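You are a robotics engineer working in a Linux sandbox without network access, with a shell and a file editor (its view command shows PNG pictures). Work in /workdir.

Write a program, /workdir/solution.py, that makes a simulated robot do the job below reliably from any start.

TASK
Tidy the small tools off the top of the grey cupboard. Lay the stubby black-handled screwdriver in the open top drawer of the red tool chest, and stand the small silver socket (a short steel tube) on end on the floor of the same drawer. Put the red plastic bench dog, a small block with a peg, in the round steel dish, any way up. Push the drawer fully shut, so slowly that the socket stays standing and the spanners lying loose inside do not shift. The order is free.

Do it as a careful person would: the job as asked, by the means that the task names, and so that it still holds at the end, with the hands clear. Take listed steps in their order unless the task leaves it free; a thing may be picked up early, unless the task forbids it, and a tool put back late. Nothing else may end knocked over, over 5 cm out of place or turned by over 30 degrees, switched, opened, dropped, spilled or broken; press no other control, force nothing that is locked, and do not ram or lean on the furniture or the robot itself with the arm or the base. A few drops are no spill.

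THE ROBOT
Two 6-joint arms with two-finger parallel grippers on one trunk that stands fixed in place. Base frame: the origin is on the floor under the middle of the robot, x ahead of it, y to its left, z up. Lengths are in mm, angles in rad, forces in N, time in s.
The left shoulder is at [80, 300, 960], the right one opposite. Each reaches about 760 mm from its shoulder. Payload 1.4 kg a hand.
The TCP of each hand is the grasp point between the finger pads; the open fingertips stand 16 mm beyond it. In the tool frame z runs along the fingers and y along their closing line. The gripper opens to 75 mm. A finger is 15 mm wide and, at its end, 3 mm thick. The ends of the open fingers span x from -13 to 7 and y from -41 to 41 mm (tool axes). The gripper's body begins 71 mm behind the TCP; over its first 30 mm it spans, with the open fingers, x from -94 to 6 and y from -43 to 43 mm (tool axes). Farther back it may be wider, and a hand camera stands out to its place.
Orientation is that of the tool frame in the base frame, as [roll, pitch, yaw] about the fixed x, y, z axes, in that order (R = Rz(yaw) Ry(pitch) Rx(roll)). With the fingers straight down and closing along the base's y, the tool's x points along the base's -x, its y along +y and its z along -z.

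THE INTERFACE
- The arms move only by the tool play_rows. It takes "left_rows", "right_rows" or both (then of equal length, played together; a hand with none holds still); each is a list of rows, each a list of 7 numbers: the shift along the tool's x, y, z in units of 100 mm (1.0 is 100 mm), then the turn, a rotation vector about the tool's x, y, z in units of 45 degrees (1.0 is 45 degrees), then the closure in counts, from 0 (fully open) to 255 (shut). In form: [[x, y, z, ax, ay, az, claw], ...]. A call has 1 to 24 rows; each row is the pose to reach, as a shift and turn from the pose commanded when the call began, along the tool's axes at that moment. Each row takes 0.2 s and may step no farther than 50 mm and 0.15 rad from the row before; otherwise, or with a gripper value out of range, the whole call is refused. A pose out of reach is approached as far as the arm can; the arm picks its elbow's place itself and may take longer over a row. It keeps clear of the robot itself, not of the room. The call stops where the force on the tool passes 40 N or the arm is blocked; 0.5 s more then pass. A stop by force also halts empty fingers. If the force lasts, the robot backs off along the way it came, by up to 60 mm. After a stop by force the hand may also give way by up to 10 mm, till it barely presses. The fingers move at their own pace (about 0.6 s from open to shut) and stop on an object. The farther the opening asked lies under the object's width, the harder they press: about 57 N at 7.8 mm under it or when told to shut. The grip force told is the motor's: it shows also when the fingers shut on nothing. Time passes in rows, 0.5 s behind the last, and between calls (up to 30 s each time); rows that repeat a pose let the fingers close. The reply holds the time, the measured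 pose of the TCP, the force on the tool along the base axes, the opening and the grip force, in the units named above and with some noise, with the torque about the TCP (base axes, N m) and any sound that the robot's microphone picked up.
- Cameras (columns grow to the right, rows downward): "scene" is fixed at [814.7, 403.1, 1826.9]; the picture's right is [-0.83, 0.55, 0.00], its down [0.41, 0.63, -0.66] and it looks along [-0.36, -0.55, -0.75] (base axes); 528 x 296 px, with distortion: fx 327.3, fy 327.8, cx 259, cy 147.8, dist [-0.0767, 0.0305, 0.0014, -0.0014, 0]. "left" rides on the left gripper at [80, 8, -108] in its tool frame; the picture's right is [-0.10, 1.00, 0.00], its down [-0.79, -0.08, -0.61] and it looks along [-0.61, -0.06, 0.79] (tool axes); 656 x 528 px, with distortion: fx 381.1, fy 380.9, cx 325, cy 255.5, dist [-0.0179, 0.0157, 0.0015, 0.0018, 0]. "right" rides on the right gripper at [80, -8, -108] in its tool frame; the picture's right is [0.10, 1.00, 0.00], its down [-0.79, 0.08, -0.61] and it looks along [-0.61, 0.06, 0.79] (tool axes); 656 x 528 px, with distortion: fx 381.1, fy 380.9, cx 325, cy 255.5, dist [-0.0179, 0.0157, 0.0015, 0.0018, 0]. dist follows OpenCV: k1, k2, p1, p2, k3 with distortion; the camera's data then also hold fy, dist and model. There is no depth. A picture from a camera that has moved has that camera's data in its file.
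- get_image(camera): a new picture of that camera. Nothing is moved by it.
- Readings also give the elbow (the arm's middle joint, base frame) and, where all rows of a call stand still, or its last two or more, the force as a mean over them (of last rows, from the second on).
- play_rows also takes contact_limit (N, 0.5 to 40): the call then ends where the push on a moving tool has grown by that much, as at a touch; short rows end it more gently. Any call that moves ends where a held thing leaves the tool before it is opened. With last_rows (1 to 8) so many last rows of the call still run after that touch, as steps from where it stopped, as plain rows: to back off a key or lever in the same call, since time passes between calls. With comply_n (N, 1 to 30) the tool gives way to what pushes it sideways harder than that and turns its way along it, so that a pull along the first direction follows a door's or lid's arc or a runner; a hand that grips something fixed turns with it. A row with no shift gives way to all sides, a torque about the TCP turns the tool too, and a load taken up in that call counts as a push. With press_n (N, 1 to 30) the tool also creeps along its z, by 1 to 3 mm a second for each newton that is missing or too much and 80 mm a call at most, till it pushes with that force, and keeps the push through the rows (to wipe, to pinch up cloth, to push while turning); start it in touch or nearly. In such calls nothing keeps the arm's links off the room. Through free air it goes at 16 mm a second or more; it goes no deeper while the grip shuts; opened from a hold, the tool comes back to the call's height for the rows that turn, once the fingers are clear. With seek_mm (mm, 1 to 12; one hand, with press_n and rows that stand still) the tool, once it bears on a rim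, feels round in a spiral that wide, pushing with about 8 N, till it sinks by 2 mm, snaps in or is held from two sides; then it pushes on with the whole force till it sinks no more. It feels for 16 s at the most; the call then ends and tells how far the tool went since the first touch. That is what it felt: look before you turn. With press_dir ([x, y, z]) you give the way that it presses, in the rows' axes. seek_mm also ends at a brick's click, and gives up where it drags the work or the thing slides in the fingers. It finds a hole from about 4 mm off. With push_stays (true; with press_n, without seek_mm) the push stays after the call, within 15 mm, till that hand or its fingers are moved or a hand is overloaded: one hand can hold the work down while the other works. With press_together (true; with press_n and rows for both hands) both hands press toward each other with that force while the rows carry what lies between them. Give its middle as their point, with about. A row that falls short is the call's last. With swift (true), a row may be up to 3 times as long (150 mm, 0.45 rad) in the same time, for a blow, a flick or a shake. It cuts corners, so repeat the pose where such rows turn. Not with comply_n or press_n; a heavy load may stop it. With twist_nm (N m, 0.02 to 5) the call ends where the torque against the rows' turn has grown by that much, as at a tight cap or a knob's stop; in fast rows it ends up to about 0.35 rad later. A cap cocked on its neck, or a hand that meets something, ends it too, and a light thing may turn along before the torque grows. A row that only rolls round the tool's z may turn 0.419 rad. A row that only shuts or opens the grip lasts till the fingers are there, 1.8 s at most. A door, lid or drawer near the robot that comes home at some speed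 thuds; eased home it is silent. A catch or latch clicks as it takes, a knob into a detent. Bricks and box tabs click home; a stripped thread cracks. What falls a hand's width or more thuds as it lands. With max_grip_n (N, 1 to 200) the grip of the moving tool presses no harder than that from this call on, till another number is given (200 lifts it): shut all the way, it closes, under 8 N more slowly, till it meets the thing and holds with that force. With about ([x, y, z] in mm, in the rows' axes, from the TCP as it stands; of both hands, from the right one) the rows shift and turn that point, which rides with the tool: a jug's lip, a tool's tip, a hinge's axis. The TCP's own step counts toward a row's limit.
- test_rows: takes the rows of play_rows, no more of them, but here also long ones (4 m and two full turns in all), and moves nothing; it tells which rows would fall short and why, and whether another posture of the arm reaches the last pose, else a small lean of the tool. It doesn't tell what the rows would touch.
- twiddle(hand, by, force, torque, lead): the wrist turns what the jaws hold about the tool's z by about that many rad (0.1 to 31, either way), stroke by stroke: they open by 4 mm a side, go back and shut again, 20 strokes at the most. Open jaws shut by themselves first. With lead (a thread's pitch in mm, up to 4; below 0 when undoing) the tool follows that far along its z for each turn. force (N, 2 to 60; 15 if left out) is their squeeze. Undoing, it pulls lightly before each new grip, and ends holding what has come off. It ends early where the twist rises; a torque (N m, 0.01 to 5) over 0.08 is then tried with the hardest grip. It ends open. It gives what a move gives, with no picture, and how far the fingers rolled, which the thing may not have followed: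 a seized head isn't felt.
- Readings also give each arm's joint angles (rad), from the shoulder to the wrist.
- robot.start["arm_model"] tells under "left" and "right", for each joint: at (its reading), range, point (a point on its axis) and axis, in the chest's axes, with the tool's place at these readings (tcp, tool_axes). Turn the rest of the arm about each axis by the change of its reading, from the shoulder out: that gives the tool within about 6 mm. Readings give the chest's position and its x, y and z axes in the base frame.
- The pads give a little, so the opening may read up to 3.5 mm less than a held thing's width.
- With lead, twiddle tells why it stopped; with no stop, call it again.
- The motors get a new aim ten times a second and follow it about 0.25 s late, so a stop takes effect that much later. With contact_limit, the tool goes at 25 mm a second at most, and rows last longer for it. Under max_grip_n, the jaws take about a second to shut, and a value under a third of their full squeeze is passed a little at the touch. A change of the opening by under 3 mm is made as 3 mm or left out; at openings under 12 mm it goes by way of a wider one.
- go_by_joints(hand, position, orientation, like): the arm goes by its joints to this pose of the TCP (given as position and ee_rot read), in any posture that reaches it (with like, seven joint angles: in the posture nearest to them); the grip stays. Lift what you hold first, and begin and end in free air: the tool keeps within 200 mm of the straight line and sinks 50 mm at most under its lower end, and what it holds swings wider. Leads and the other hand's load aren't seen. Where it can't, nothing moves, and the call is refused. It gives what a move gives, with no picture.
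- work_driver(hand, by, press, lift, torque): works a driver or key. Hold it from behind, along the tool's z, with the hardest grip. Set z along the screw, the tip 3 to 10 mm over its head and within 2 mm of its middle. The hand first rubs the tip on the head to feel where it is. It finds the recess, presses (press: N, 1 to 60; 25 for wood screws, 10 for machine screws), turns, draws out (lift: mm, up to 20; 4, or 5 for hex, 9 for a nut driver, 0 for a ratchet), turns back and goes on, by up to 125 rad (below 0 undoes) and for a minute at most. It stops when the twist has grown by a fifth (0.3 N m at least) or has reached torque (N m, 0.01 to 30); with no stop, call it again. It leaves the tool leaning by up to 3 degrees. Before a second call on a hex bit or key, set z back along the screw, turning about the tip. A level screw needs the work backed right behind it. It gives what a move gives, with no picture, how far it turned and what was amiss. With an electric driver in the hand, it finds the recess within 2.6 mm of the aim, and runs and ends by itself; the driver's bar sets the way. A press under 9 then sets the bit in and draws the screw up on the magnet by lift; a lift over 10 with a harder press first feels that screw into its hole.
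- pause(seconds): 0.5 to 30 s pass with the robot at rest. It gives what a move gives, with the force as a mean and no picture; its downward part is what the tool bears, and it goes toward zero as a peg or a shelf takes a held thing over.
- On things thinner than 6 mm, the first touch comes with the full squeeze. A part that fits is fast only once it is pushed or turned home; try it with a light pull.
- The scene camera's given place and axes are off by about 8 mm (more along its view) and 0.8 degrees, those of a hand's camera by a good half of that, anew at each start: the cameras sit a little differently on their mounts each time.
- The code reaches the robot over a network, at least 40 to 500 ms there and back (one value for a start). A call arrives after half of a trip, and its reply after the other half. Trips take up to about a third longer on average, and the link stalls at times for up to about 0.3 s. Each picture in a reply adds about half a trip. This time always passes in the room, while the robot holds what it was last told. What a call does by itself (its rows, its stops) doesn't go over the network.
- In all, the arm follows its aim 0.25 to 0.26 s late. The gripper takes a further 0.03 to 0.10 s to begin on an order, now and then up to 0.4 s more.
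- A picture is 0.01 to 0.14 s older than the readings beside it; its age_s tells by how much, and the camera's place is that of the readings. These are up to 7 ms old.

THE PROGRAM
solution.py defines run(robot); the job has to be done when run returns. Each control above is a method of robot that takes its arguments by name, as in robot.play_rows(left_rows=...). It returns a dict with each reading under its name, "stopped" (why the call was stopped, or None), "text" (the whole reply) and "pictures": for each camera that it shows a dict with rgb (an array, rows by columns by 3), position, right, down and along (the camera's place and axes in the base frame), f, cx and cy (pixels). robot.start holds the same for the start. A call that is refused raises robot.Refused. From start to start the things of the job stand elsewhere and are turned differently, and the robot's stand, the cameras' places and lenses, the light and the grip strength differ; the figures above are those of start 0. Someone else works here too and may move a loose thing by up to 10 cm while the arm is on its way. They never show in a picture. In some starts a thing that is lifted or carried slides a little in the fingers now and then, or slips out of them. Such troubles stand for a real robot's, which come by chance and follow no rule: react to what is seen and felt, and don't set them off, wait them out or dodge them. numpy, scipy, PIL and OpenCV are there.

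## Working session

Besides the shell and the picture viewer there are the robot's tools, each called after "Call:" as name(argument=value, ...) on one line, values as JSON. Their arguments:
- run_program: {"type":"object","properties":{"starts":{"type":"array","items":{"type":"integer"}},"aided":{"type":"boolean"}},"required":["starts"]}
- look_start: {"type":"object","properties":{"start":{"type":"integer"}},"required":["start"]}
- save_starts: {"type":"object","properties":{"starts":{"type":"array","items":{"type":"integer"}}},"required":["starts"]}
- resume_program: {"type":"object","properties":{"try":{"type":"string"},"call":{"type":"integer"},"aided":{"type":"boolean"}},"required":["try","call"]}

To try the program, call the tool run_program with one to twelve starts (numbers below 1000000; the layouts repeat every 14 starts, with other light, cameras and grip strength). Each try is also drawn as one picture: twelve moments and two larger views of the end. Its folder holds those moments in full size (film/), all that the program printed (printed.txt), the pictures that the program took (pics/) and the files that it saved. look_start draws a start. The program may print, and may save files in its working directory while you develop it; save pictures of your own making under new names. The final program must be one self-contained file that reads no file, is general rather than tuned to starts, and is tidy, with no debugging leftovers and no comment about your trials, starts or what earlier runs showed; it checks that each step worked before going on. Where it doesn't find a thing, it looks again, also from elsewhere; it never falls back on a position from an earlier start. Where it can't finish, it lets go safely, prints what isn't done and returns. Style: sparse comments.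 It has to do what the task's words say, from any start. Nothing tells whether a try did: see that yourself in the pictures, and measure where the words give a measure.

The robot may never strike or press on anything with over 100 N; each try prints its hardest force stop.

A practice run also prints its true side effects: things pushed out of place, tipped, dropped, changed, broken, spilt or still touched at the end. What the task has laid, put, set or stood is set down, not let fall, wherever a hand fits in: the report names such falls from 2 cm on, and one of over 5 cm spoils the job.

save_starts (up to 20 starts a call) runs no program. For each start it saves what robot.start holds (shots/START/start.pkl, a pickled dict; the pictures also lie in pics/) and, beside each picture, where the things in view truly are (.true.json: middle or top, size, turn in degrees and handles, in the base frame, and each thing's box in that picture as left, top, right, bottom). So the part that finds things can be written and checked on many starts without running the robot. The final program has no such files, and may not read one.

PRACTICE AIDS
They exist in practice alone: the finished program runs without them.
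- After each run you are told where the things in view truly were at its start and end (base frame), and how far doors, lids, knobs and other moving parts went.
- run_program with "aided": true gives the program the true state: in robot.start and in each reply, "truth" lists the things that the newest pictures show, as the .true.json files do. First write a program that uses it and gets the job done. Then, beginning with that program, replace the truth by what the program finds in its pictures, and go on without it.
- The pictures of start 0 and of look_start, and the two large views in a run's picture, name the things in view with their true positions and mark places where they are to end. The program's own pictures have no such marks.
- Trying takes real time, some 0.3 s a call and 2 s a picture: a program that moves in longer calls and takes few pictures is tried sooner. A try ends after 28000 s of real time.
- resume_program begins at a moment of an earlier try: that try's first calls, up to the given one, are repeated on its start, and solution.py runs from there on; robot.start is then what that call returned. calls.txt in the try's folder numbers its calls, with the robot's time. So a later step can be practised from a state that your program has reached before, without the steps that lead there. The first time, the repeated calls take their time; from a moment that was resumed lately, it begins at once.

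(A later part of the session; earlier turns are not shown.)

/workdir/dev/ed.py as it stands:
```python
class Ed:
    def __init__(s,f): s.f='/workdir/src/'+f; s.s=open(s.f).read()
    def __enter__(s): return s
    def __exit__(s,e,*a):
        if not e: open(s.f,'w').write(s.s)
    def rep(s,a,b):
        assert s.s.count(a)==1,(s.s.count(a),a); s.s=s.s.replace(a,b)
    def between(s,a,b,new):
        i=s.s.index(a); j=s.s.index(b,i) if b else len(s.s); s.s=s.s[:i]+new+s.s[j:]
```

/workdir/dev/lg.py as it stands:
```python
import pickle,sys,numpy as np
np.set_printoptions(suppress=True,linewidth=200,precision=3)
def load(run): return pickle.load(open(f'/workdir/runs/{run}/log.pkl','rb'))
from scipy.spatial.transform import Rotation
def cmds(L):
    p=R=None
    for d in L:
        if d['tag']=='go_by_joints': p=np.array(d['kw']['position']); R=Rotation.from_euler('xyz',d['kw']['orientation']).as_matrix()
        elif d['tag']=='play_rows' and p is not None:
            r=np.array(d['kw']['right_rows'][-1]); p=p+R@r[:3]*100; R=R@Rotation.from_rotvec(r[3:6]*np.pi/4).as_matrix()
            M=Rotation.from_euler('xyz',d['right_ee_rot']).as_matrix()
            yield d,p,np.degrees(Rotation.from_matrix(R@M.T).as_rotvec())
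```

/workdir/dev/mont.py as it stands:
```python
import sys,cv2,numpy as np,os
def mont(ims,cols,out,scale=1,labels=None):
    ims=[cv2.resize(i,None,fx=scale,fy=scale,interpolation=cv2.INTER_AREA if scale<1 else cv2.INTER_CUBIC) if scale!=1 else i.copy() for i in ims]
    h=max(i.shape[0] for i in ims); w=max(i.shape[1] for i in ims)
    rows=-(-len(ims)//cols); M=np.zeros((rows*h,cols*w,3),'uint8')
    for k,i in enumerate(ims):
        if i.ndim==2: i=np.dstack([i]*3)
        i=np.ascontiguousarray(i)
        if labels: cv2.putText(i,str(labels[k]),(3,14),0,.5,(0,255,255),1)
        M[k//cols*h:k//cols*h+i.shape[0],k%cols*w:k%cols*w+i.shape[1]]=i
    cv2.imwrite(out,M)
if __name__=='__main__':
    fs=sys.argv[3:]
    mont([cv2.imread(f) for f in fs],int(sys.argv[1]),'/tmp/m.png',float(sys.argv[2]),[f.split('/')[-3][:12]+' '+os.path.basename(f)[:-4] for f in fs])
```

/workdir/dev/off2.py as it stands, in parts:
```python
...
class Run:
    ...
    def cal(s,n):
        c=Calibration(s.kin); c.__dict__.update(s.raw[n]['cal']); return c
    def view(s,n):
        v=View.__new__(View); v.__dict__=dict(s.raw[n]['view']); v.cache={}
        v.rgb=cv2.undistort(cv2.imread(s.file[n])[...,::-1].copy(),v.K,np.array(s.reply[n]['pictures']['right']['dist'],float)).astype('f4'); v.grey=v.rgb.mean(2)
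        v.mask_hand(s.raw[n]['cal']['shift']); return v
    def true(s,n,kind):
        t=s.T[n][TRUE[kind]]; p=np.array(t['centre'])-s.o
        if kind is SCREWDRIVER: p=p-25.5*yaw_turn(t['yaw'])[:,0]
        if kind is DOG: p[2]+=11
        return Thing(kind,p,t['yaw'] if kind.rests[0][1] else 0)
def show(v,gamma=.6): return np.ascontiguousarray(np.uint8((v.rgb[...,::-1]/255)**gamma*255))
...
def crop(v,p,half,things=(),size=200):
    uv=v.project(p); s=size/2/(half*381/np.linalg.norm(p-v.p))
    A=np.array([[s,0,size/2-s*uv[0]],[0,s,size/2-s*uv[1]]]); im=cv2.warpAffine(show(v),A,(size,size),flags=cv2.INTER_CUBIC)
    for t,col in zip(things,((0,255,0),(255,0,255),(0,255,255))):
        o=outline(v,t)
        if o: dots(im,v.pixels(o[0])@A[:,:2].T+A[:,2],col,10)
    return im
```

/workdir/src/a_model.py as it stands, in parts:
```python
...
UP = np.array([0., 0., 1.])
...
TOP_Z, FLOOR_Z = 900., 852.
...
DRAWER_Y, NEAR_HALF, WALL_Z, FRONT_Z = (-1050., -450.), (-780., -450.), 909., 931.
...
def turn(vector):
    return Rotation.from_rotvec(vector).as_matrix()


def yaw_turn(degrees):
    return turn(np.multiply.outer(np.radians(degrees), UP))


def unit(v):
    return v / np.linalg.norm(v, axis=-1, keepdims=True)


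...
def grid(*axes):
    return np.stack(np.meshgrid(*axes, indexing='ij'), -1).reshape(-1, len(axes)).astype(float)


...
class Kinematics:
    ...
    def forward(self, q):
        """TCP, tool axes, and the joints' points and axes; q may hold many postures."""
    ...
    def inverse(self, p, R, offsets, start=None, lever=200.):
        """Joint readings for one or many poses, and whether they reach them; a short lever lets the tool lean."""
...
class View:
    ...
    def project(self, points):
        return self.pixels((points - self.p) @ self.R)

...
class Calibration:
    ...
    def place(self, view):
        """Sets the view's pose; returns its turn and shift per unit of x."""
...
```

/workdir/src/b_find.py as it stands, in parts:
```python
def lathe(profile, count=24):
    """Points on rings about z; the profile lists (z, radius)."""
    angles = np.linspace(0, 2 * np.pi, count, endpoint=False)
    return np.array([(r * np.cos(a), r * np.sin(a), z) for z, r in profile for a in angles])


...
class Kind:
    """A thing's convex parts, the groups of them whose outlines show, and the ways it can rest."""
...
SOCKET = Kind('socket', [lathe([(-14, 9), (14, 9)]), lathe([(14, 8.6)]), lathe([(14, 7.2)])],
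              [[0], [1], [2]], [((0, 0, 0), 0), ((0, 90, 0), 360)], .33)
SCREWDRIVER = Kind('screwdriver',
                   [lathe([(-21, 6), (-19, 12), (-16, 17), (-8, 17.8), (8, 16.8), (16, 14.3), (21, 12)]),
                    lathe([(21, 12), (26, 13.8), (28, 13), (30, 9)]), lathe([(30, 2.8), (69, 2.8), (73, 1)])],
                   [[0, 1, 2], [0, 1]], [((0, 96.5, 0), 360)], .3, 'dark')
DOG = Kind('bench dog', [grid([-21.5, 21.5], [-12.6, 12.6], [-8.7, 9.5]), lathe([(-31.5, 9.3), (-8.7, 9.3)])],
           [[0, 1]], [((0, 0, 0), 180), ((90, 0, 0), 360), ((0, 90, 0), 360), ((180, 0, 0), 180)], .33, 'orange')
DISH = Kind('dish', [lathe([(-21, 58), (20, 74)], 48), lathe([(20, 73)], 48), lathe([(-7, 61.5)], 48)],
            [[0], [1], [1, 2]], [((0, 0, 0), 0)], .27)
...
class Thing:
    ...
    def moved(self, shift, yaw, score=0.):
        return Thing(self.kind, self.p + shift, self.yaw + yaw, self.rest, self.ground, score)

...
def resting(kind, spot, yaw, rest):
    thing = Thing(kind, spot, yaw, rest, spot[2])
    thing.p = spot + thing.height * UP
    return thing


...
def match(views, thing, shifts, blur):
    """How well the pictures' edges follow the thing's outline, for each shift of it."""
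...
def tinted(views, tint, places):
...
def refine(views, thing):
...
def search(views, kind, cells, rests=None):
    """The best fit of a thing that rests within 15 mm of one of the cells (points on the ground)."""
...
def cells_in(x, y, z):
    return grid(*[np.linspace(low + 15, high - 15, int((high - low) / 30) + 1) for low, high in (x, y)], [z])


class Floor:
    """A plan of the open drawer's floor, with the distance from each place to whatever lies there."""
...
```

```bash
cd /workdir && cut -c1-170 runs/015_start22/notes.txt | grep -v "push\|down" | head -70
```

```text
[12 17s cpu4] located [  0.35 108.72 286.88 476.2 ] [ -0.32   0.03  -0.14  -2.08  -1.06   0.89   0.1   -0.05   0.05   0.1   -0.44  40.41  -0.89   1.58 250.02]
[12 17s cpu4] travel 0 16.0
[14 23s cpu4] travel 0 16.0
[16 26s cpu7] found dish 0.39 [599.9 104.8 924.4] yaw 0 rest 0 err [-5.1 -6.2  3.4] tilt 0
[16 26s cpu7] found bench dog 0.66 [643.6 -65.8 931.8] yaw 11 rest 0 err [-0.4 -0.8  0.8] tilt 0
[16 26s cpu15] found screwdriver 0.60 [ 712.8 -254.7  916.5] yaw 231 rest 0 err [-3.1 -0.4 -2.4] tilt 0
[16 26s cpu17] found socket 0.63 [ 569.9 -280.1  914.4] yaw 0 rest 0 err [-1.1 -0.1  0.3] tilt 0
[16 26s cpu22] destination 1.94 [ 311.87 -636.    852.  ] 461 0 [-0.67  0.   -0.74]
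[16 26s cpu23] destination 1.68 [ 443.87 -636.    852.  ] 541 0 [-0.74  0.   -0.67]
[16 26s cpu23] destination 1.48 [ 431.87 -624.    852.  ] 571 0 [-0.66 -0.13 -0.74]
[16 26s cpu24] destination 2.13 [ 443.87 -648.    852.  ] 531 0 [-0.81  0.   -0.59]
[16 26s cpu24] grasp screwdriver 2.89 35 65 [-0.67  0.   -0.74] [-0.79  0.26  4.56]
[16 26s cpu24] travel 975 1.0
[19 53s cpu24] found screwdriver 0.46 [ 715.8 -254.3  915.4] yaw 231 rest 0 err [-0.1 -0.  -3.5] tilt 0
[19 53s cpu24] miss [-5.21 -1.88 42.41]
[26 62s cpu24] found screwdriver 0.20 [ 717.4 -250.2  918.2] yaw 222 rest 0 err [-1.4  6.8 -0.7] tilt 0
[26 62s cpu25] found screwdriver 0.31 [ 750.9 -212.3  921.4] yaw 11 rest 0 err [75.8 66.6  2.6] tilt 0
[28 68s cpu25] travel 0 6.9
[30 71s cpu26] found screwdriver 0.52 [ 712.  -254.8  917. ] yaw 230 rest 0 err [-4.2 -0.2 -1.9] tilt 0
[30 71s cpu31] destination 1.73 [ 311.76 -624.    852.  ] 440 0 [-0.67  0.   -0.74]
[30 71s cpu32] destination 1.67 [ 443.76 -636.    852.  ] 540 0 [-0.74  0.   -0.67]
[30 71s cpu32] destination 1.77 [ 431.76 -624.    852.  ] 570 0 [-0.66 -0.13 -0.74]
[30 71s cpu32] grasp screwdriver 2.72 35 65 [-0.67  0.   -0.74] [-0.79  0.26  4.56]
[30 71s cpu32] travel 0 1.5
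[32 80s cpu32] found screwdriver 0.49 [ 715.9 -254.5  915.6] yaw 231 rest 0 err [ 0.  -0.2 -3.2] tilt 0
[32 80s cpu32] miss [-2.07 -7.95 52.76]
[39 90s cpu32] found screwdriver 0.22 [ 718.9 -249.5  918.8] yaw 225 rest 0 err [ 1.   6.6 -0.1] tilt 0
[39 90s cpu33] found screwdriver 0.37 [ 710.6 -253.3  921.4] yaw 230 rest 0 err [-5.6  1.3  2.6] tilt 0
[39 90s cpu33] miss [ 0.93  5.94 -1.32]
[43 97s cpu33] gripped 38.5
[44 99s cpu33] lifted 38.5
[44 99s cpu33] destination 2.39 [ 335.75 -624.    852.  ] 480 0 [-0.68 -0.02 -0.73]
[45 99s cpu34] travel 1000 1.0
[48 109s cpu34] arrived 33.8
[60 127s cpu34] travel 0 1.0
[62 131s cpu35] found screwdriver 0.21 [ 342.2 -573.5  869. ] yaw 95 rest 0 err [13.  54.7 -1.9] tilt 22
[62 131s cpu38] destination 0.54 [599.9  104.83 915.  ] 41 -12 [-0.74 -0.   -0.67]
[62 131s cpu38] grasp bench dog 0.64 27 57 [-0.59  0.   -0.81] [0. 0. 0.]
[62 131s cpu38] travel 1025 2.8
[65 146s cpu39] found bench dog 0.54 [644.6 -63.2 932.5] yaw 13 rest 0 err [0.6 1.8 1.5] tilt 0
[65 146s cpu39] miss [-5.09  2.28 40.42]
[72 155s cpu39] found bench dog 0.50 [638.1 -67.2 934.2] yaw 13 rest 0 err [-5.9 -2.2  3.2] tilt 0
[72 155s cpu39] miss [ 1.43 -1.64 -6.68]
[81 166s cpu39] found bench dog 0.52 [646.1 -64.7 930.4] yaw 10 rest 0 err [ 2.1  0.3 -0.6] tilt 0
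[81 166s cpu39] miss [-5.33  1.4   7.64]
[86 174s cpu39] travel 0 16.0
[88 176s cpu40] found bench dog 0.61 [643.6 -66.4 931.1] yaw 11 rest 0 err [-0.4 -1.4  0.1] tilt 0
[88 176s cpu44] destination 0.53 [599.9  104.83 915.  ] 41 -12 [-0.74 -0.   -0.67]
[88 176s cpu44] grasp bench dog 0.64 27 57 [-0.59  0.   -0.81] [0. 0. 0.]
[88 176s cpu44] travel 0 2.8
[90 184s cpu44] found bench dog 0.58 [645.8 -63.4 932.2] yaw 11 rest 0 err [1.8 1.6 1.2] tilt 0
[90 184s cpu44] miss [-2.74  5.07 51.79]
[97 193s cpu44] found bench dog 0.41 [639.9 -66.4 932.8] yaw 13 rest 0 err [-4.1 -1.4  1.8] tilt 0
[97 193s cpu45] found bench dog 0.45 [638.8 -66.5 933.7] yaw 13 rest 0 err [-5.1 -1.5  2.7] tilt 0
[97 193s cpu45] miss [12.42 -0.68  2.08]
[106 205s cpu45] found bench dog 0.50 [641.4 -66.5 933. ] yaw 13 rest 0 err [-2.5 -1.5  2. ] tilt 0
[106 205s cpu45] miss [-1.14 -1.41  2.38]
[107 207s cpu45] gripped 27.0
[108 209s cpu45] lifted 27.0
[108 209s cpu46] destination 0.56 [599.9  104.83 915.  ] 43 -12 [-0.75  0.   -0.67]
[109 209s cpu46] travel 1025 7.5
[110 213s cpu46] STOP None ['right hand out of reach, approached as far as the arm can: row 12 (row 12: the arm is stretched; short by 9.0 mm and 0.017 rad)']
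[111 213s cpu46] arrived 27.0
[112 213s cpu46] found dish 0.33 [596.  110.8 923.7] yaw 0 rest 0 err [-9.  -0.2  2.7] tilt 0
[112 213s cpu46] found dish 0.32 [599.2 114.9 919.3] yaw 0 rest 0 err [-5.8  3.9 -1.7] tilt 0
[114 217s cpu46] travel 0 1.0
[116 219s cpu47] found dish 0.30 [600.8 109.9 923.7] yaw 0 rest 0 err [-4.2 -1.1  2.7] tilt 0
[116 219s cpu47] destination 0.55 [600.75 109.93 915.  ] 43 -12 [-0.75  0.   -0.67]
[117 219s cpu47] travel 0 16.0
[119 223s cpu48] arrived 27.0
```

```bash
cd /workdir && cat > dev/lag.py <<'E'
import sys; sys.path.insert(0,'/workdir/dev')
from off2 import *
from lg import cmds
def series(name):
    L=pickle.load(open(f'/workdir/runs/{name}/log.pkl','rb')); kin=Kinematics(L[0],'right'); kin.low[2]=.05
    out=[]; p=R=None
    for d in L:
        if d['tag']=='go_by_joints':
            p=np.array(d['kw']['position']); R=Rotation.from_euler('xyz',d['kw']['orientation']).as_matrix(); rows=[(p,R)]
        elif d['tag']=='play_rows' and p is not None:
            rows=[(p+R@np.array(r[:3])*100,R@turn(np.array(r[3:6])*np.pi/4)) for r in d['kw']['right_rows']]; p,R=rows[-1]
            if d['stopped'] or 'out of reach' in d['text']: p=None; out.append(None); continue
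        else: continue
        q=np.array(d['right_joint angles'])[Kinematics.JOINTS]
        aims=kin.inverse(np.array([r[0] for r in rows]),np.array([r[1] for r in rows]),0,start=q)[0]
        out.append(dict(n=d['n'],q=q,aims=aims,aim=aims[-1],p=np.array(d['right_position']),fk=kin.forward(q)[0],t=d['time'],open=d['right_opening']))
    return out
if __name__=='__main__':
    S=series(sys.argv[1]); a,b=int(sys.argv[2]),int(sys.argv[3])
    f=lambda x:' '.join(f'{v*1000:5.0f}' for v in x)
    for s0,s in zip(S,S[1:]):
        if s and s0 and a<=s['n']<=b: print(s['n'],'daim',f(s['aim']-s0['aim']),'| dq',f(s['q']-s0['q']),'| lag',f(s['aim']-s['q']),'| el %.2f'%s['q'][2],(s['p']-s['fk']).round(1))
E
python3 dev/lag.py 015_start6 17 39; python3 dev/lag.py 015_start22 64 107
```

```text
17 daim   263   559  -645   -21  -335  -571 | dq   259   541  -635   -17  -330  -564 | lag     5    10    -5    -7    -6    -6 | el 0.89 [ 0.  -0.4  0.1]
18 daim   214   405  -359  -118  -273  -471 | dq   216   424  -377  -116  -269  -478 | lag     3    -9    13   -10   -10     1 | el 0.51 [ 0.1  0.3 -0.3]
20 daim    20    72  -152    78   -25   -15 | dq    21    65  -124    61   -26   -11 | lag     2    -2   -15     7    -9    -4 | el 0.39 [ 0.1 -0.1  0.3]
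21 daim     0    -0     0    -0     0     0 | dq     2     0     4    -1     0     0 | lag     0    -2   -19     8    -9    -4 | el 0.39 [ 0.3 -0.3  0.8]
22 daim    21    44   -38   -26    11    20 | dq    17    57  -112    10     0     7 | lag     4   -15    55   -28     2    10 | el 0.28 [-0.2 -0.2  0.3]
23 daim    14    -4    83   -60    16    24 | dq     7   -47   201  -133     8    30 | lag    11    28   -63    45    10     4 | el 0.48 [-0.1  0.3 -0.3]
24 daim     7    42   -73    72     8    -6 | dq    14    35   -84    79    13    -2 | lag     4    35   -51    38     6     0 | el 0.40 [-0.  -0.3 -0.2]
25 daim    -7    15   -10     2    -5    -4 | dq    -3    49   -94    59    -2     2 | lag     0     1    33   -19     2    -6 | el 0.30 [0.2 0.2 0.4]
27 daim     2   -26    59   -84    -1     1 | dq     0   -28    59   -75   -12     2 | lag     2     3    33   -28    14    -7 | el 0.36 [ 0.  -0.7  0.4]
28 daim     2     4    -3    -7    11    -1 | dq     0    -5    16   -17     3     0 | lag     3    12    14   -18    22    -7 | el 0.38 [ 0.2 -0.9  0.2]
29 daim     2     9   -18     9     8    -1 | dq     0     0     0     0     4     0 | lag     5    21    -4    -9    27    -8 | el 0.38 [ 0.2 -0.4  0.5]
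30 daim     0    -0     0    -0     0     0 | dq     0     0    -2     0     0     0 | lag     5    21    -2    -9    27    -8 | el 0.38 [-0.1 -0.4 -0.1]
31 daim    -9    -6   -16    30    -0   -12 | dq    -4    -4     2     7     7   -12 | lag     0    19   -20    14    20    -8 | el 0.38 [ 0.  -0.2 -0.1]
32 daim     6    13   -16     3    -3    11 | dq     4    13   -25    14     7     0 | lag     2    19   -12     2    10     3 | el 0.35 [ 0.3 -0.   1. ]
33 daim     2     2     2    -9   -10    11 | dq     0    19   -36    16    -2    10 | lag     3     2    26   -22     3     4 | el 0.32 [0.  0.  0.3]
34 daim     2   -20    43   -28    -8     1 | dq     1    -7    12   -14     0     5 | lag     4   -11    57   -36    -5     0 | el 0.33 [-0.1 -0.2 -0.3]
36 daim     3   -22    31    -3    -6    -2 | dq     2   -32    63   -25    -2    -3 | lag     5    -1    25   -13    -9     1 | el 0.39 [-0.2  0.3 -0.1]
37 daim     1    10   -34    24    -4     1 | dq     5    20   -51    32     0     0 | lag     1   -11    42   -22   -14     1 | el 0.34 [ 0.2 -0.1  1. ]
38 daim    -4   -10    18    -9    -4     1 | dq    -3     0     0     0   -12    -2 | lag     1   -21    60   -31    -6     4 | el 0.34 [0.1 0.4 0.9]
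39 daim     0    -1     2    -1     0     0 | dq     0   -23    68   -30    -7     5 | lag     1     1    -6    -2     1    -1 | el 0.41 [ 0.4 -0.   0.4]
64 daim   589    74   156  -385    59    90 | dq   590    82   167  -395    56    89 | lag     4   -10    -2     2     7     4 | el 0.77 [-0.5 -0.2 -0.2]
66 daim    -1    43   -58     1   -14   -29 | dq     0    26   -64    12    -4   -20 | lag     2     7     5    -9    -3    -6 | el 0.70 [-0.1  0.1  0.5]
67 daim    -0    -0     0    -0    -0    -0 | dq     0     0     0    -5     0     2 | lag     2     7     5    -4    -3    -8 | el 0.70 [-0.1  0.1  0.2]
68 daim    -6    96   -68   -11   -13   -16 | dq    -3    94   -67   -12   -17   -19 | lag    -1     9     4    -3     1    -4 | el 0.64 [-0.1  0.1 -0.4]
69 daim    -6    44   -48     6     3     2 | dq    -4    60   -78    19     7    -2 | lag    -2    -7    34   -16    -3    -1 | el 0.56 [-0.7 -0.  -0.4]
70 daim    -2   -16    30   -13    -4     4 | dq    -1    -4    43   -24    -7     0 | lag    -3   -19    20    -5     0     3 | el 0.60 [-0.1 -0.3 -0.1]
71 daim    -1   -12   -13    11     3     4 | dq    -2   -15    -3    12     0     2 | lag    -2   -16    10    -6     3     5 | el 0.60 [-0.1  0.3 -0.4]
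73 daim     0   -63   104   -51     5     1 | dq    -2   -69   124   -63     0     0 | lag     1   -10   -10     7     8     6 | el 0.72 [-0.5  0.7 -0.5]
74 daim     2     6   -19    12     5     1 | dq     2     4    -9     7     5    -2 | lag     1    -9   -19    12     7     9 | el 0.71 [-0.2 -0.  -0.4]
75 daim     0     1   -10     5    -0     3 | dq     2     5   -26    14     0     2 | lag    -1   -12    -3     3     7    10 | el 0.69 [-0.  -0.3  0.3]
76 daim     0     0    -0     0     0    -0 | dq     0    -2    -2     2     0     0 | lag    -1   -10    -1     1     7    10 | el 0.68 [-0.3 -0.4 -0.7]
77 daim     0   -37    51    -8     1     3 | dq     0   -33    56   -18     3     9 | lag    -0   -14    -6    11     5     4 | el 0.74 [ 0.  -0.1  0.4]
78 daim    -2    32   -39     7    -3    -8 | dq    -2    16   -51    27     0    -2 | lag    -0     2     6    -9     1    -2 | el 0.69 [-0.2 -0.1 -0.2]
79 daim     0    16    12   -20    -3    -6 | dq     0    -2    32   -35    -1    -4 | lag    -0    20   -14     6    -1    -4 | el 0.72 [-0.5  0.5 -0.3]
80 daim     0    17   -19    15    -2    -2 | dq     0    11    -4     5    -2    -3 | lag     0    27   -28    16    -1    -3 | el 0.72 [-0.5 -0.2 -0.3]
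82 daim     4    96  -171    83    33    48 | dq     5    99  -169    78    26    33 | lag    -0    24   -30    21     6    12 | el 0.55 [-0.3 -0.4 -0.3]
83 daim    -1    -4    -0     4     7    15 | dq    -2     9   -14    13     4    17 | lag     1    11   -16    12     9    10 | el 0.53 [-0.2  0.4 -0.2]
84 daim     1   -11     9    -7     3    -2 | dq     2     2   -14     8     5     0 | lag     0    -2     7    -3     8     8 | el 0.52 [-0.4 -0.5 -0.1]
85 daim    13  -169   170     2     7    11 | dq     9  -143   159    -3     5     9 | lag     4   -28    18     1    10    10 | el 0.68 [ 0.1 -0.3  0.5]
86 daim    -0    -0     1    -1    -0     0 | dq     0    -9    10    -4     0     5 | lag     4   -20     9     5    10     5 | el 0.69 [-0.3 -0.2 -0.4]
87 daim   -47  -199  -138   382  -173  -240 | dq   -42  -196  -136   388  -159  -228 | lag    -1   -23     7    -2    -4    -7 | el 0.55 [-0.3  0.2  0.2]
89 daim    42   163   197  -414   151   213 | dq    38   121   218  -410   143   195 | lag     3    19   -14    -6     4    10 | el 0.77 [-0.6  0.  -0.4]
91 daim     3    90  -105    14     4    10 | dq     2    92  -104    12     4    14 | lag     5    17   -15    -4     5     6 | el 0.67 [-0.1  0.9  0.2]
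92 daim     0    -0     1    -0     0    -0 | dq     2     6    -9     0    -2     0 | lag     3    11    -5    -4     7     6 | el 0.66 [-0.  -0.6  0.3]
93 daim    -7    75   -75     2    -1    -9 | dq    -4    83   -94     7     4     0 | lag    -0     3    13    -9     2    -3 | el 0.56 [-0.3  0.3 -0.2]
94 daim    -5    37   -34     3    -7   -11 | dq    -1    42   -42    12    -6    -7 | lag    -4    -2    21   -18     1    -7 | el 0.52 [ 0.1 -0.5  0.2]
95 daim    -4    -5     7    -9    -1    -4 | dq    -4    -3    33   -31     0    -3 | lag    -5    -5    -5     5     1    -8 | el 0.56 [-0.1  0.  -0.2]
96 daim    -0    -2   -26    22    -1    -1 | dq    -2    -4   -59    40     0    -2 | lag    -3    -2    28   -13    -0    -7 | el 0.50 [-0.4  0.5 -0.5]
98 daim    -2   -81   185   -91   -21   -30 | dq    -3   -77   221  -110   -17   -33 | lag    -2    -7    -8     7    -4    -5 | el 0.72 [-0.4  0.2 -1. ]
99 daim     1    -4   -36    19    -4     3 | dq     0     4   -38    19    -4     0 | lag    -1   -15    -6     7    -5    -2 | el 0.68 [-0.4  0.5 -0.3]
100 daim     1    -8     2     0    -0     3 | dq     2     0   -28    21     2     0 | lag    -1   -23    24   -14    -7     0 | el 0.65 [ 0.  -0.4  0.6]
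101 daim    -0     0    -0     0    -0     0 | dq     0     0    -2     0    -2     0 | lag    -1   -23    26   -14    -5     0 | el 0.65 [-0.  -0.9  0.2]
102 daim     1   -45    67   -20     1     4 | dq     0   -44    75   -24     0     0 | lag     0   -24    18    -9    -4     5 | el 0.72 [-0.3  0.1  0.1]
103 daim    -1    36   -43     3    -0     3 | dq     0     9   -31     5    -1     0 | lag    -1     3     6   -11    -4     7 | el 0.69 [-0.2 -0.5 -0.3]
104 daim    -1    26   -11    -2     1     3 | dq    -2    16    -5   -16     0     0 | lag     1    13    -0     3    -3    10 | el 0.69 [-0.1 -0.   0.6]
105 daim     1    11    -7    14     1     3 | dq     2     3     7     2     0     7 | lag    -0    21   -15    16    -2     5 | el 0.69 [-0.3  0.2 -0.5]
107 daim     0    -0     1    -0     0    -0 | dq    -2     9   -11    14    -2     3 | lag     2    12    -3     1    -0     2 | el 0.68 [-0.3  0.3 -0.1]
```

```bash
cd /workdir && cat dev/mont.py; grep -n "found screw" runs/015_start18/notes.txt runs/010_start6/notes.txt | cut -c1-160; python3 - <<'E'
import sys; sys.path.insert(0,'dev')
from off2 import *
ims=[]
for name,n in (('015_start22',62),):
    r=Run(name); v=r.view(n); ims.append(show(v,.5))
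r=Run('015_start18'); print(sorted(r.raw))
E
```

```text
import sys,cv2,numpy as np,os
def mont(ims,cols,out,scale=1,labels=None):
    ims=[cv2.resize(i,None,fx=scale,fy=scale,interpolation=cv2.INTER_AREA if scale<1 else cv2.INTER_CUBIC) if scale!=1 else i.copy() for i in ims]
    h=max(i.shape[0] for i in ims); w=max(i.shape[1] for i in ims)
    rows=-(-len(ims)//cols); M=np.zeros((rows*h,cols*w,3),'uint8')
    for k,i in enumerate(ims):
        if i.ndim==2: i=np.dstack([i]*3)
        i=np.ascontiguousarray(i)
        if labels: cv2.putText(i,str(labels[k]),(3,14),0,.5,(0,255,255),1)
        M[k//cols*h:k//cols*h+i.shape[0],k%cols*w:k%cols*w+i.shape[1]]=i
    cv2.imwrite(out,M)
if __name__=='__main__':
    fs=sys.argv[3:]
    mont([cv2.imread(f) for f in fs],int(sys.argv[1]),'/tmp/m.png',float(sys.argv[2]),[f.split('/')[-3][:12]+' '+os.path.basename(f)[:-4] for f in fs])
runs/015_start18/notes.txt:6:[16 30s cpu14] found screwdriver 0.63 [ 702.2 -291.3  915.9] yaw 180 rest 0 err [-4.2 -0.3 -3. ] tilt 0
runs/015_start18/notes.txt:11:[19 54s cpu21] found screwdriver 0.09 [ 711.4 -287.3  915.6] yaw 166 rest 0 err [-94.2  16.9  -3.3] tilt 0
runs/015_start18/notes.txt:12:[19 54s cpu21] found screwdriver 0.22 [ 760.  -301.8  919.3] yaw -2 rest 0 err [ 4.3 -4.7  0.5] tilt 0
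runs/015_start18/notes.txt:14:[23 62s cpu22] found screwdriver 0.61 [ 801.1 -300.   916.2] yaw 176 rest 0 err [-5.2 -0.3 -2.7] tilt 0
runs/015_start18/notes.txt:18:[25 70s cpu26] found screwdriver 0.52 [ 809.3 -298.9  914.7] yaw 176 rest 0 err [ 3.   0.8 -4.2] tilt 0
runs/015_start18/notes.txt:20:[32 81s cpu26] found screwdriver 0.59 [ 814.  -297.3  915.6] yaw 180 rest 0 err [ 7.7  0.7 -3.2] tilt 0
runs/015_start18/notes.txt:25:[40 95s cpu27] found screwdriver 0.61 [ 804.1 -300.1  915.5] yaw 176 rest 0 err [-2.2 -0.3 -3.4] tilt 0
runs/015_start18/notes.txt:29:[42 102s cpu30] found screwdriver 0.52 [ 811.1 -299.4  914.4] yaw 176 rest 0 err [ 4.8  0.4 -4.5] tilt 0
runs/015_start18/notes.txt:31:[49 114s cpu30] found screwdriver 0.60 [ 813.5 -297.4  916.7] yaw 180 rest 0 err [ 7.2  0.6 -2.2] tilt 0
runs/015_start18/notes.txt:45:[74 162s cpu33] found screwdriver 0.27 [ 386.3 -583.7  870.2] yaw 92 rest 0 err [-0.6 -2.4 -1.7] tilt 0
runs/010_start6/notes.txt:6:[16 26s cpu14] found screwdriver 0.64 [ 640.6 -238.7  916.5] yaw 82 rest 0 err [-1.8 -0.6 -2.4] tilt 0
runs/010_start6/notes.txt:11:[19 51s cpu23] found screwdriver 0.55 [ 643.2 -234.7  916.1] yaw 83 rest 0 err [ 0.3  3.4 -2.8] tilt 0
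runs/010_start6/notes.txt:13:[26 62s cpu24] found screwdriver 0.48 [ 640.2 -231.   914.3] yaw 83 rest 0 err [-2.7  7.1 -4.6] tilt 0
runs/010_start6/notes.txt:22:[43 91s cpu25] found screwdriver 0.03 [ 436.5 -607.   867.8] yaw 376 rest 0 err [-41.2  31.    3. ] tilt 154
runs/010_start6/notes.txt:23:[43 91s cpu26] found screwdriver 0.30 [ 476.5 -644.1  870.1] yaw 33 rest 0 err [-4.2  0.7  5.2] tilt 154
[4, 6, 8, 10, 12, 14, 16, 19, 23, 25, 32, 40, 42, 49, 55, 58, 68, 74, 77, 84, 87, 89, 90, 100, 106, 108, 115, 118, 121, 131, 137]
```

```bash
cd /workdir && python3 - <<'E'
import sys; sys.path.insert(0,'dev')
from off2 import *
ims=[]
for name,n in (('015_start22',62),('015_start18',74),('010_start6',43),('015_start22',26)):
    r=Run(name); v=r.view(n); ims.append(show(v,.55))
mont(ims,2,'/tmp/m.png',.8)
E
```

```text
(no output)
```

View /tmp/m.png

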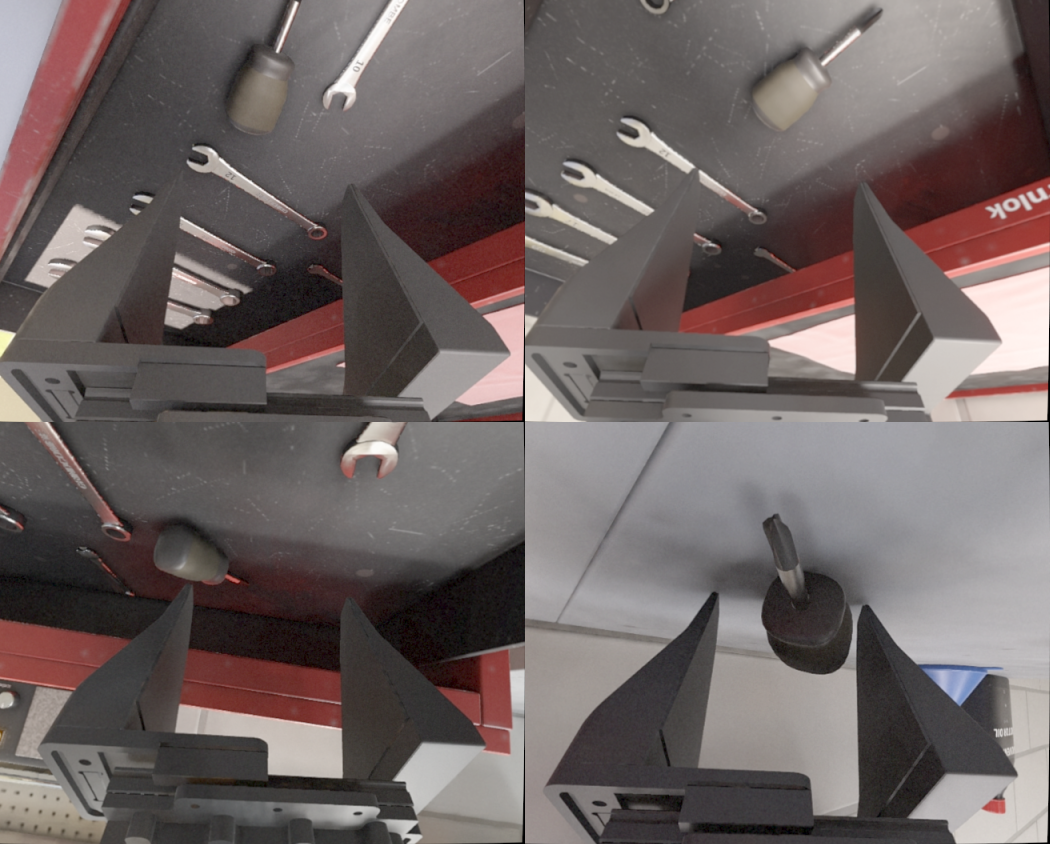

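```bash
cd /workdir && python3 - <<'E'
import sys; sys.path.insert(0,'dev')
from ed import Ed
with Ed('b_find.py') as e:
    e.between("SCREWDRIVER = Kind(","DOG = Kind(","""SCREWDRIVER = Kind('screwdriver',
                   [lathe([(-20, 6), (-18, 11.6), (-15, 17), (-8, 17.4), (8, 16.4), (16, 13.9), (21, 11.7)]),
                    lathe([(21, 11.7), (25.5, 13.6), (27.5, 12.9), (29.5, 8.7)]), lathe([(29, 2.8), (69, 2.8), (73, 1)])],
                   [[0, 1, 2], [0, 1]], [((0, 95.5, 0), 360)], .3, 'dark')
""")
E
cat > dev/t11.py <<'E'
import sys; sys.path.insert(0,'/workdir/dev')
from off2 import *
for name,n in (('015_start22',62),('015_start18',74),('010_start6',43)):
    r=Run(name); cal=r.cal(n); F=Floor([r.view(k) for k in (10,12,14,16)],250.)
    cells=cells_in((258,508),NEAR_HALF,FLOOR_Z)
    T=r.true(n,SCREWDRIVER)
    for masked in (0,1):
        v=r.view(n)
        if masked:
            m=np.ones(v.grey.shape,'u1')
            for w in v.project(F.points-3*UP):
                if np.isfinite(w).all(): cv2.circle(m,np.int32(w),int(5*381/230),0,-1)
            v.clear=v.clear*m
        d=np.linalg.norm((cells-T.p)[:,:2],axis=1)
        for lab,c in (('true',cells[d<30]),('false',cells[d>75])):
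            t=search([v],SCREWDRIVER,c)
            print(name,masked,lab,t.p,round(t.yaw),[round(match([v],t,np.zeros((1,3)),b)[0],2) for b in (.8,1.2,2,3)], (t.p-T.p).round(1) if lab=='true' else '')
E
python3 dev/t11.py
```

```text
015_start22 0 true [ 338.4 -628.4  867.8] 117 [np.float64(0.19), np.float64(0.22), np.float64(0.24), np.float64(0.23)] [ 3.5 -1.2 -0.2]
015_start22 0 false [ 345.9 -700.7  869.1] -2 [np.float64(0.22), np.float64(0.22), np.float64(0.21), np.float64(0.21)] 
015_start22 1 true [ 338.3 -628.6  867.7] 117 [np.float64(0.19), np.float64(0.22), np.float64(0.25), np.float64(0.24)] [ 3.4 -1.4 -0.3]
015_start22 1 false [ 392.  -752.1  868.7] 345 [np.float64(0.21), np.float64(0.22), np.float64(0.23), np.float64(0.22)] 
015_start18 0 true [ 387.  -582.8  867.8] 92 [np.float64(0.28), np.float64(0.31), np.float64(0.32), np.float64(0.29)] [ 0.1 -1.3 -1.2]
015_start18 0 false [ 426.6 -706.1  869.4] 170 [np.float64(0.28), np.float64(0.29), np.float64(0.29), np.float64(0.28)] 
015_start18 1 true [ 387.  -582.8  867.8] 92 [np.float64(0.28), np.float64(0.31), np.float64(0.32), np.float64(0.29)] [ 0.1 -1.3 -1.2]
015_start18 1 false [ 362.  -752.1  866.6] 341 [np.float64(0.25), np.float64(0.26), np.float64(0.25), np.float64(0.23)] 
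010_start6 0 true [ 472.4 -643.2  872. ] 33 [np.float64(0.32), np.float64(0.36), np.float64(0.39), np.float64(0.36)] [-9.2  3.1 10. ]
010_start6 0 false [ 415.7 -706.2  868.6] 5 [np.float64(0.21), np.float64(0.22), np.float64(0.23), np.float64(0.21)] 
010_start6 1 true [ 472.4 -643.2  872. ] 33 [np.float64(0.32), np.float64(0.36), np.float64(0.39), np.float64(0.36)] [-9.2  3.1 10. ]
010_start6 1 false [ 387.4 -546.8  868. ] 64 [np.float64(0.09), np.float64(0.1), np.float64(0.11), np.float64(0.1)] 
```

```bash
cd /workdir && python3 - <<'E'
import sys; sys.path.insert(0,'dev')
from ed import Ed
with Ed('b_find.py') as e:
    e.between("def search(","def cells_in(",'''def track(view, thing):
    """The thing as a close picture shows it. Only its size tells its distance, so that counts half."""
    ray = unit(thing.p - view.p)
    across = unit(np.cross(ray, view.R[:, 0]))
    axes, now = np.array([np.cross(across, ray), across, ray]), thing
    for count, step, depth, blur in ((10, 1.4, 5, 2), (3, .6, 2, 1.2), (2, .3, .8, 1.2)):
        shifts = grid(*[np.arange(-count, count + 1) * step] * 2, np.arange(-2, 3) * depth) @ axes
        score = match([view], now, shifts, blur)
        now = now.moved(shifts[score.argmax()], 0, score.max())
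    return now.moved((thing.p - now.p) @ ray / 2 * ray, 0, now.score)


def search(views, kind, cells, credit):
    """The best fit of a thing that rests within 15 mm of one of the cells; credit adds to the score by place."""
    shifts = grid(*[np.arange(-15, 16, 2.5)] * 2, [0])
    fits = []
    for rest, (_, symmetry) in enumerate(kind.rests):
        trials = []
        for cell in cells:
            thing = resting(kind, cell, 0, rest)
            on_dark = kind.tint == 'dark' and not TOP_Z <= cell[2] < FRONT_Z
            near = shifts[tinted(views, None if on_dark else kind.tint, thing.p + shifts) > .5]
            for yaw in np.arange(0, symmetry or 1, 15.) if len(near) else []:
                score = match(views, thing.moved(0, yaw), near, 2) + credit(thing.p + near)
                trials.append(thing.moved(near[score.argmax()], yaw, score.max()))
        fits += [refine(views, t) for t in sorted(trials, key=lambda t: -t.score)[:6]]
    return max((t.moved(0, 0, t.score + credit(t.p)) for t in fits), key=lambda t: t.score, default=None)


''')
E
cat > dev/t12.py <<'E'
import sys; sys.path.insert(0,'/workdir/dev')
from off2 import *
import re
rng=np.random.default_rng(0); ims=[]; labs=[]
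K={'screwdriver':SCREWDRIVER,'bench dog':DOG,'socket':SOCKET,'dish':DISH}
for name in sys.argv[1:]:
    r=Run(name); done=set()
    for line in open(f'/workdir/runs/{name}/notes.txt'):
        m=re.match(r'\[(\d+) .*found (screwdriver|bench dog|socket|dish) 0',line)
        if not m or int(m[1])<=16 or (m[1],m[2]) in done: continue
        done.add((m[1],m[2])); n,kind=int(m[1]),K[m[2]]; v=r.view(n); T=r.true(n,kind)
        if kind is SCREWDRIVER: T=resting(kind,np.r_[T.p[:2]-3*yaw_turn(T.yaw)[:2,0]*0,TOP_Z],T.yaw,0) if T.p[2]>900 else None
        if T is None or np.linalg.norm(T.p-v.p)>(215 if kind is not DISH else 260): continue
        t=track(v,T); ray=unit(T.p-v.p); d=t.p-T.p
        false=[track(v,T.moved(rng.uniform(35,100)*yaw_turn(rng.uniform(0,360))[:,0],rng.uniform(-20,20))).score for _ in range(6)]
        print(name[4:],n,kind.name[:5],'dist %.0f elev %.0f score %.2f along %.1f'%(np.linalg.norm(T.p-v.p),-np.degrees(np.arcsin(ray[2])),t.score,2*d@ray),d-(d@ray)*ray,'false %.2f'%max(false))
        ims.append(crop(v,t.p,60 if kind is not DISH else 110,[t],170)); labs.append(f'{name[9:]} {n}')
mont(ims,8,'/tmp/m.png',1,labs)
E
python3 dev/t12.py 015_start22 015_start18 015_start6 010_start6
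```

```text
start22 19 screw dist 170 elev 17 score 0.47 along -1.4 [-0.5 -0.1 -1.5] false 0.14
start22 26 screw dist 132 elev 12 score 0.43 along -9.0 [-3.   4.7  4.1] false 0.09
start22 32 screw dist 176 elev 20 score 0.51 along -3.4 [-0.4 -0.4 -1.6] false 0.17
start22 39 screw dist 134 elev 12 score 0.45 along -7.8 [-2.4  3.8  3.6] false 0.24
start22 65 bench dist 163 elev 24 score 0.60 along 0.8 [0.1 1.9 1.5] false 0.17
start22 72 bench dist 128 elev 14 score 0.52 along -5.6 [ 0.4 -0.4  1.2] false 0.26
start22 81 bench dist 134 elev 15 score 0.54 along -2.8 [ 0.3 -0.2  0.9] false 0.18
start22 90 bench dist 170 elev 26 score 0.60 along 1.0 [0.5 1.4 1.7] false 0.12
start22 97 bench dist 127 elev 19 score 0.53 along -5.4 [ 0.3 -0.2  0.6] false 0.21
start22 106 bench dist 132 elev 15 score 0.54 along -2.8 [ 0.5 -0.6  0.9] false 0.25
start22 112 dish dist 168 elev 32 score 0.34 along -8.2 [-5.   3.2 -1.6] false 0.15
start22 137 socke dist 169 elev 47 score 0.46 along -0.4 [-0.1  0.6 -0. ] false 0.16
start22 144 socke dist 129 elev 39 score 0.46 along 15.6 [0.5 0.7 0.7] false 0.20
start22 168 socke dist 210 elev 59 score 0.47 along -0.2 [-0.7 -0.4 -0.2] false 0.25
start18 32 screw dist 187 elev -3 score 0.64 along 0.8 [ 0.2  2.4 -1.6] false 0.35
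start18 49 screw dist 188 elev -3 score 0.64 along 0.0 [ 0.2  2.1 -0.8] false 0.29
start18 77 bench dist 166 elev 17 score 0.62 along 1.0 [0.2 0.  0.6] false 0.26
start18 84 bench dist 128 elev 8 score 0.59 along 3.0 [-0.6 -1.9 -1.2] false 0.20
start18 90 dish dist 155 elev 29 score 0.34 along 2.2 [-2.7  3.4 -1.3] false 0.17
start18 106 bench dist 215 elev 39 score 0.56 along 5.0 [-1.3 -0.5 -1.7] false 0.29
start18 108 socke dist 171 elev 48 score 0.55 along -1.8 [-0.4 -0.7 -0.5] false 0.06
start18 115 socke dist 135 elev 38 score 0.55 along 7.4 [-1.  -1.3 -1.7] false 0.14
start6 19 screw dist 188 elev 21 score 0.59 along 0.8 [2.2 0.6 3.6] false 0.36
start6 26 screw dist 147 elev 15 score 0.53 along 3.4 [-0.4  0.9  2.3] false 0.21
start6 35 screw dist 144 elev 16 score 0.55 along 3.0 [0.  1.3 4.5] false 0.26
start6 47 screw dist 179 elev 22 score 0.58 along -0.8 [ 1.9 -1.8 -1.1] false 0.26
start6 54 screw dist 139 elev 13 score 0.59 along 4.6 [-3.2  3.4  6.2] false 0.18
start6 63 screw dist 131 elev 12 score 0.45 along 2.0 [ 1.2 -2.8 -3.4] false 0.23
start6 69 screw dist 180 elev 25 score 0.56 along 0.0 [ 1.8 -1.7 -0.4] false 0.21
start6 76 screw dist 141 elev 16 score 0.57 along 5.0 [-4.3  4.   3.2] false 0.32
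start6 85 screw dist 132 elev 15 score 0.48 along 3.0 [-0.2 -0.9 -3. ] false 0.26
start6 94 screw dist 181 elev 24 score 0.59 along 0.8 [ 1.2 -1.3 -0.4] false 0.35
start6 101 screw dist 135 elev 16 score 0.54 along 3.8 [-1.7  2.1  2.3] false 0.32
start6 19 screw dist 186 elev 19 score 0.59 along 2.8 [-1.   0.6  0.4] false 0.38
start6 26 screw dist 142 elev 13 score 0.55 along 4.2 [-4.6  1.4 -1.2] false 0.28
start6 46 bench dist 202 elev 4 score 0.61 along 6.6 [ 0.1 -0.4 -2.8] false 0.27
start6 53 bench dist 160 elev -6 score 0.63 along 3.2 [-2.4  2.4  0.3] false 0.28
start6 62 dish dist 166 elev 13 score 0.39 along -0.6 [-0.1 -1.  -3.4] false 0.22
start6 80 bench dist 173 elev 9 score 0.44 along 9.6 [-1.4  0.5 -4.6] false 0.29
start6 82 socke dist 177 elev 37 score 0.61 along 3.0 [-1.  -5.  -3.7] false 0.08
start6 88 socke dist 144 elev 29 score 0.55 along 0.8 [-0.1 -4.7 -3.3] false 0.27
start6 108 socke dist 186 elev 44 score 0.52 along 0.6 [-0.1 -1.3  0.8] false 0.28
```

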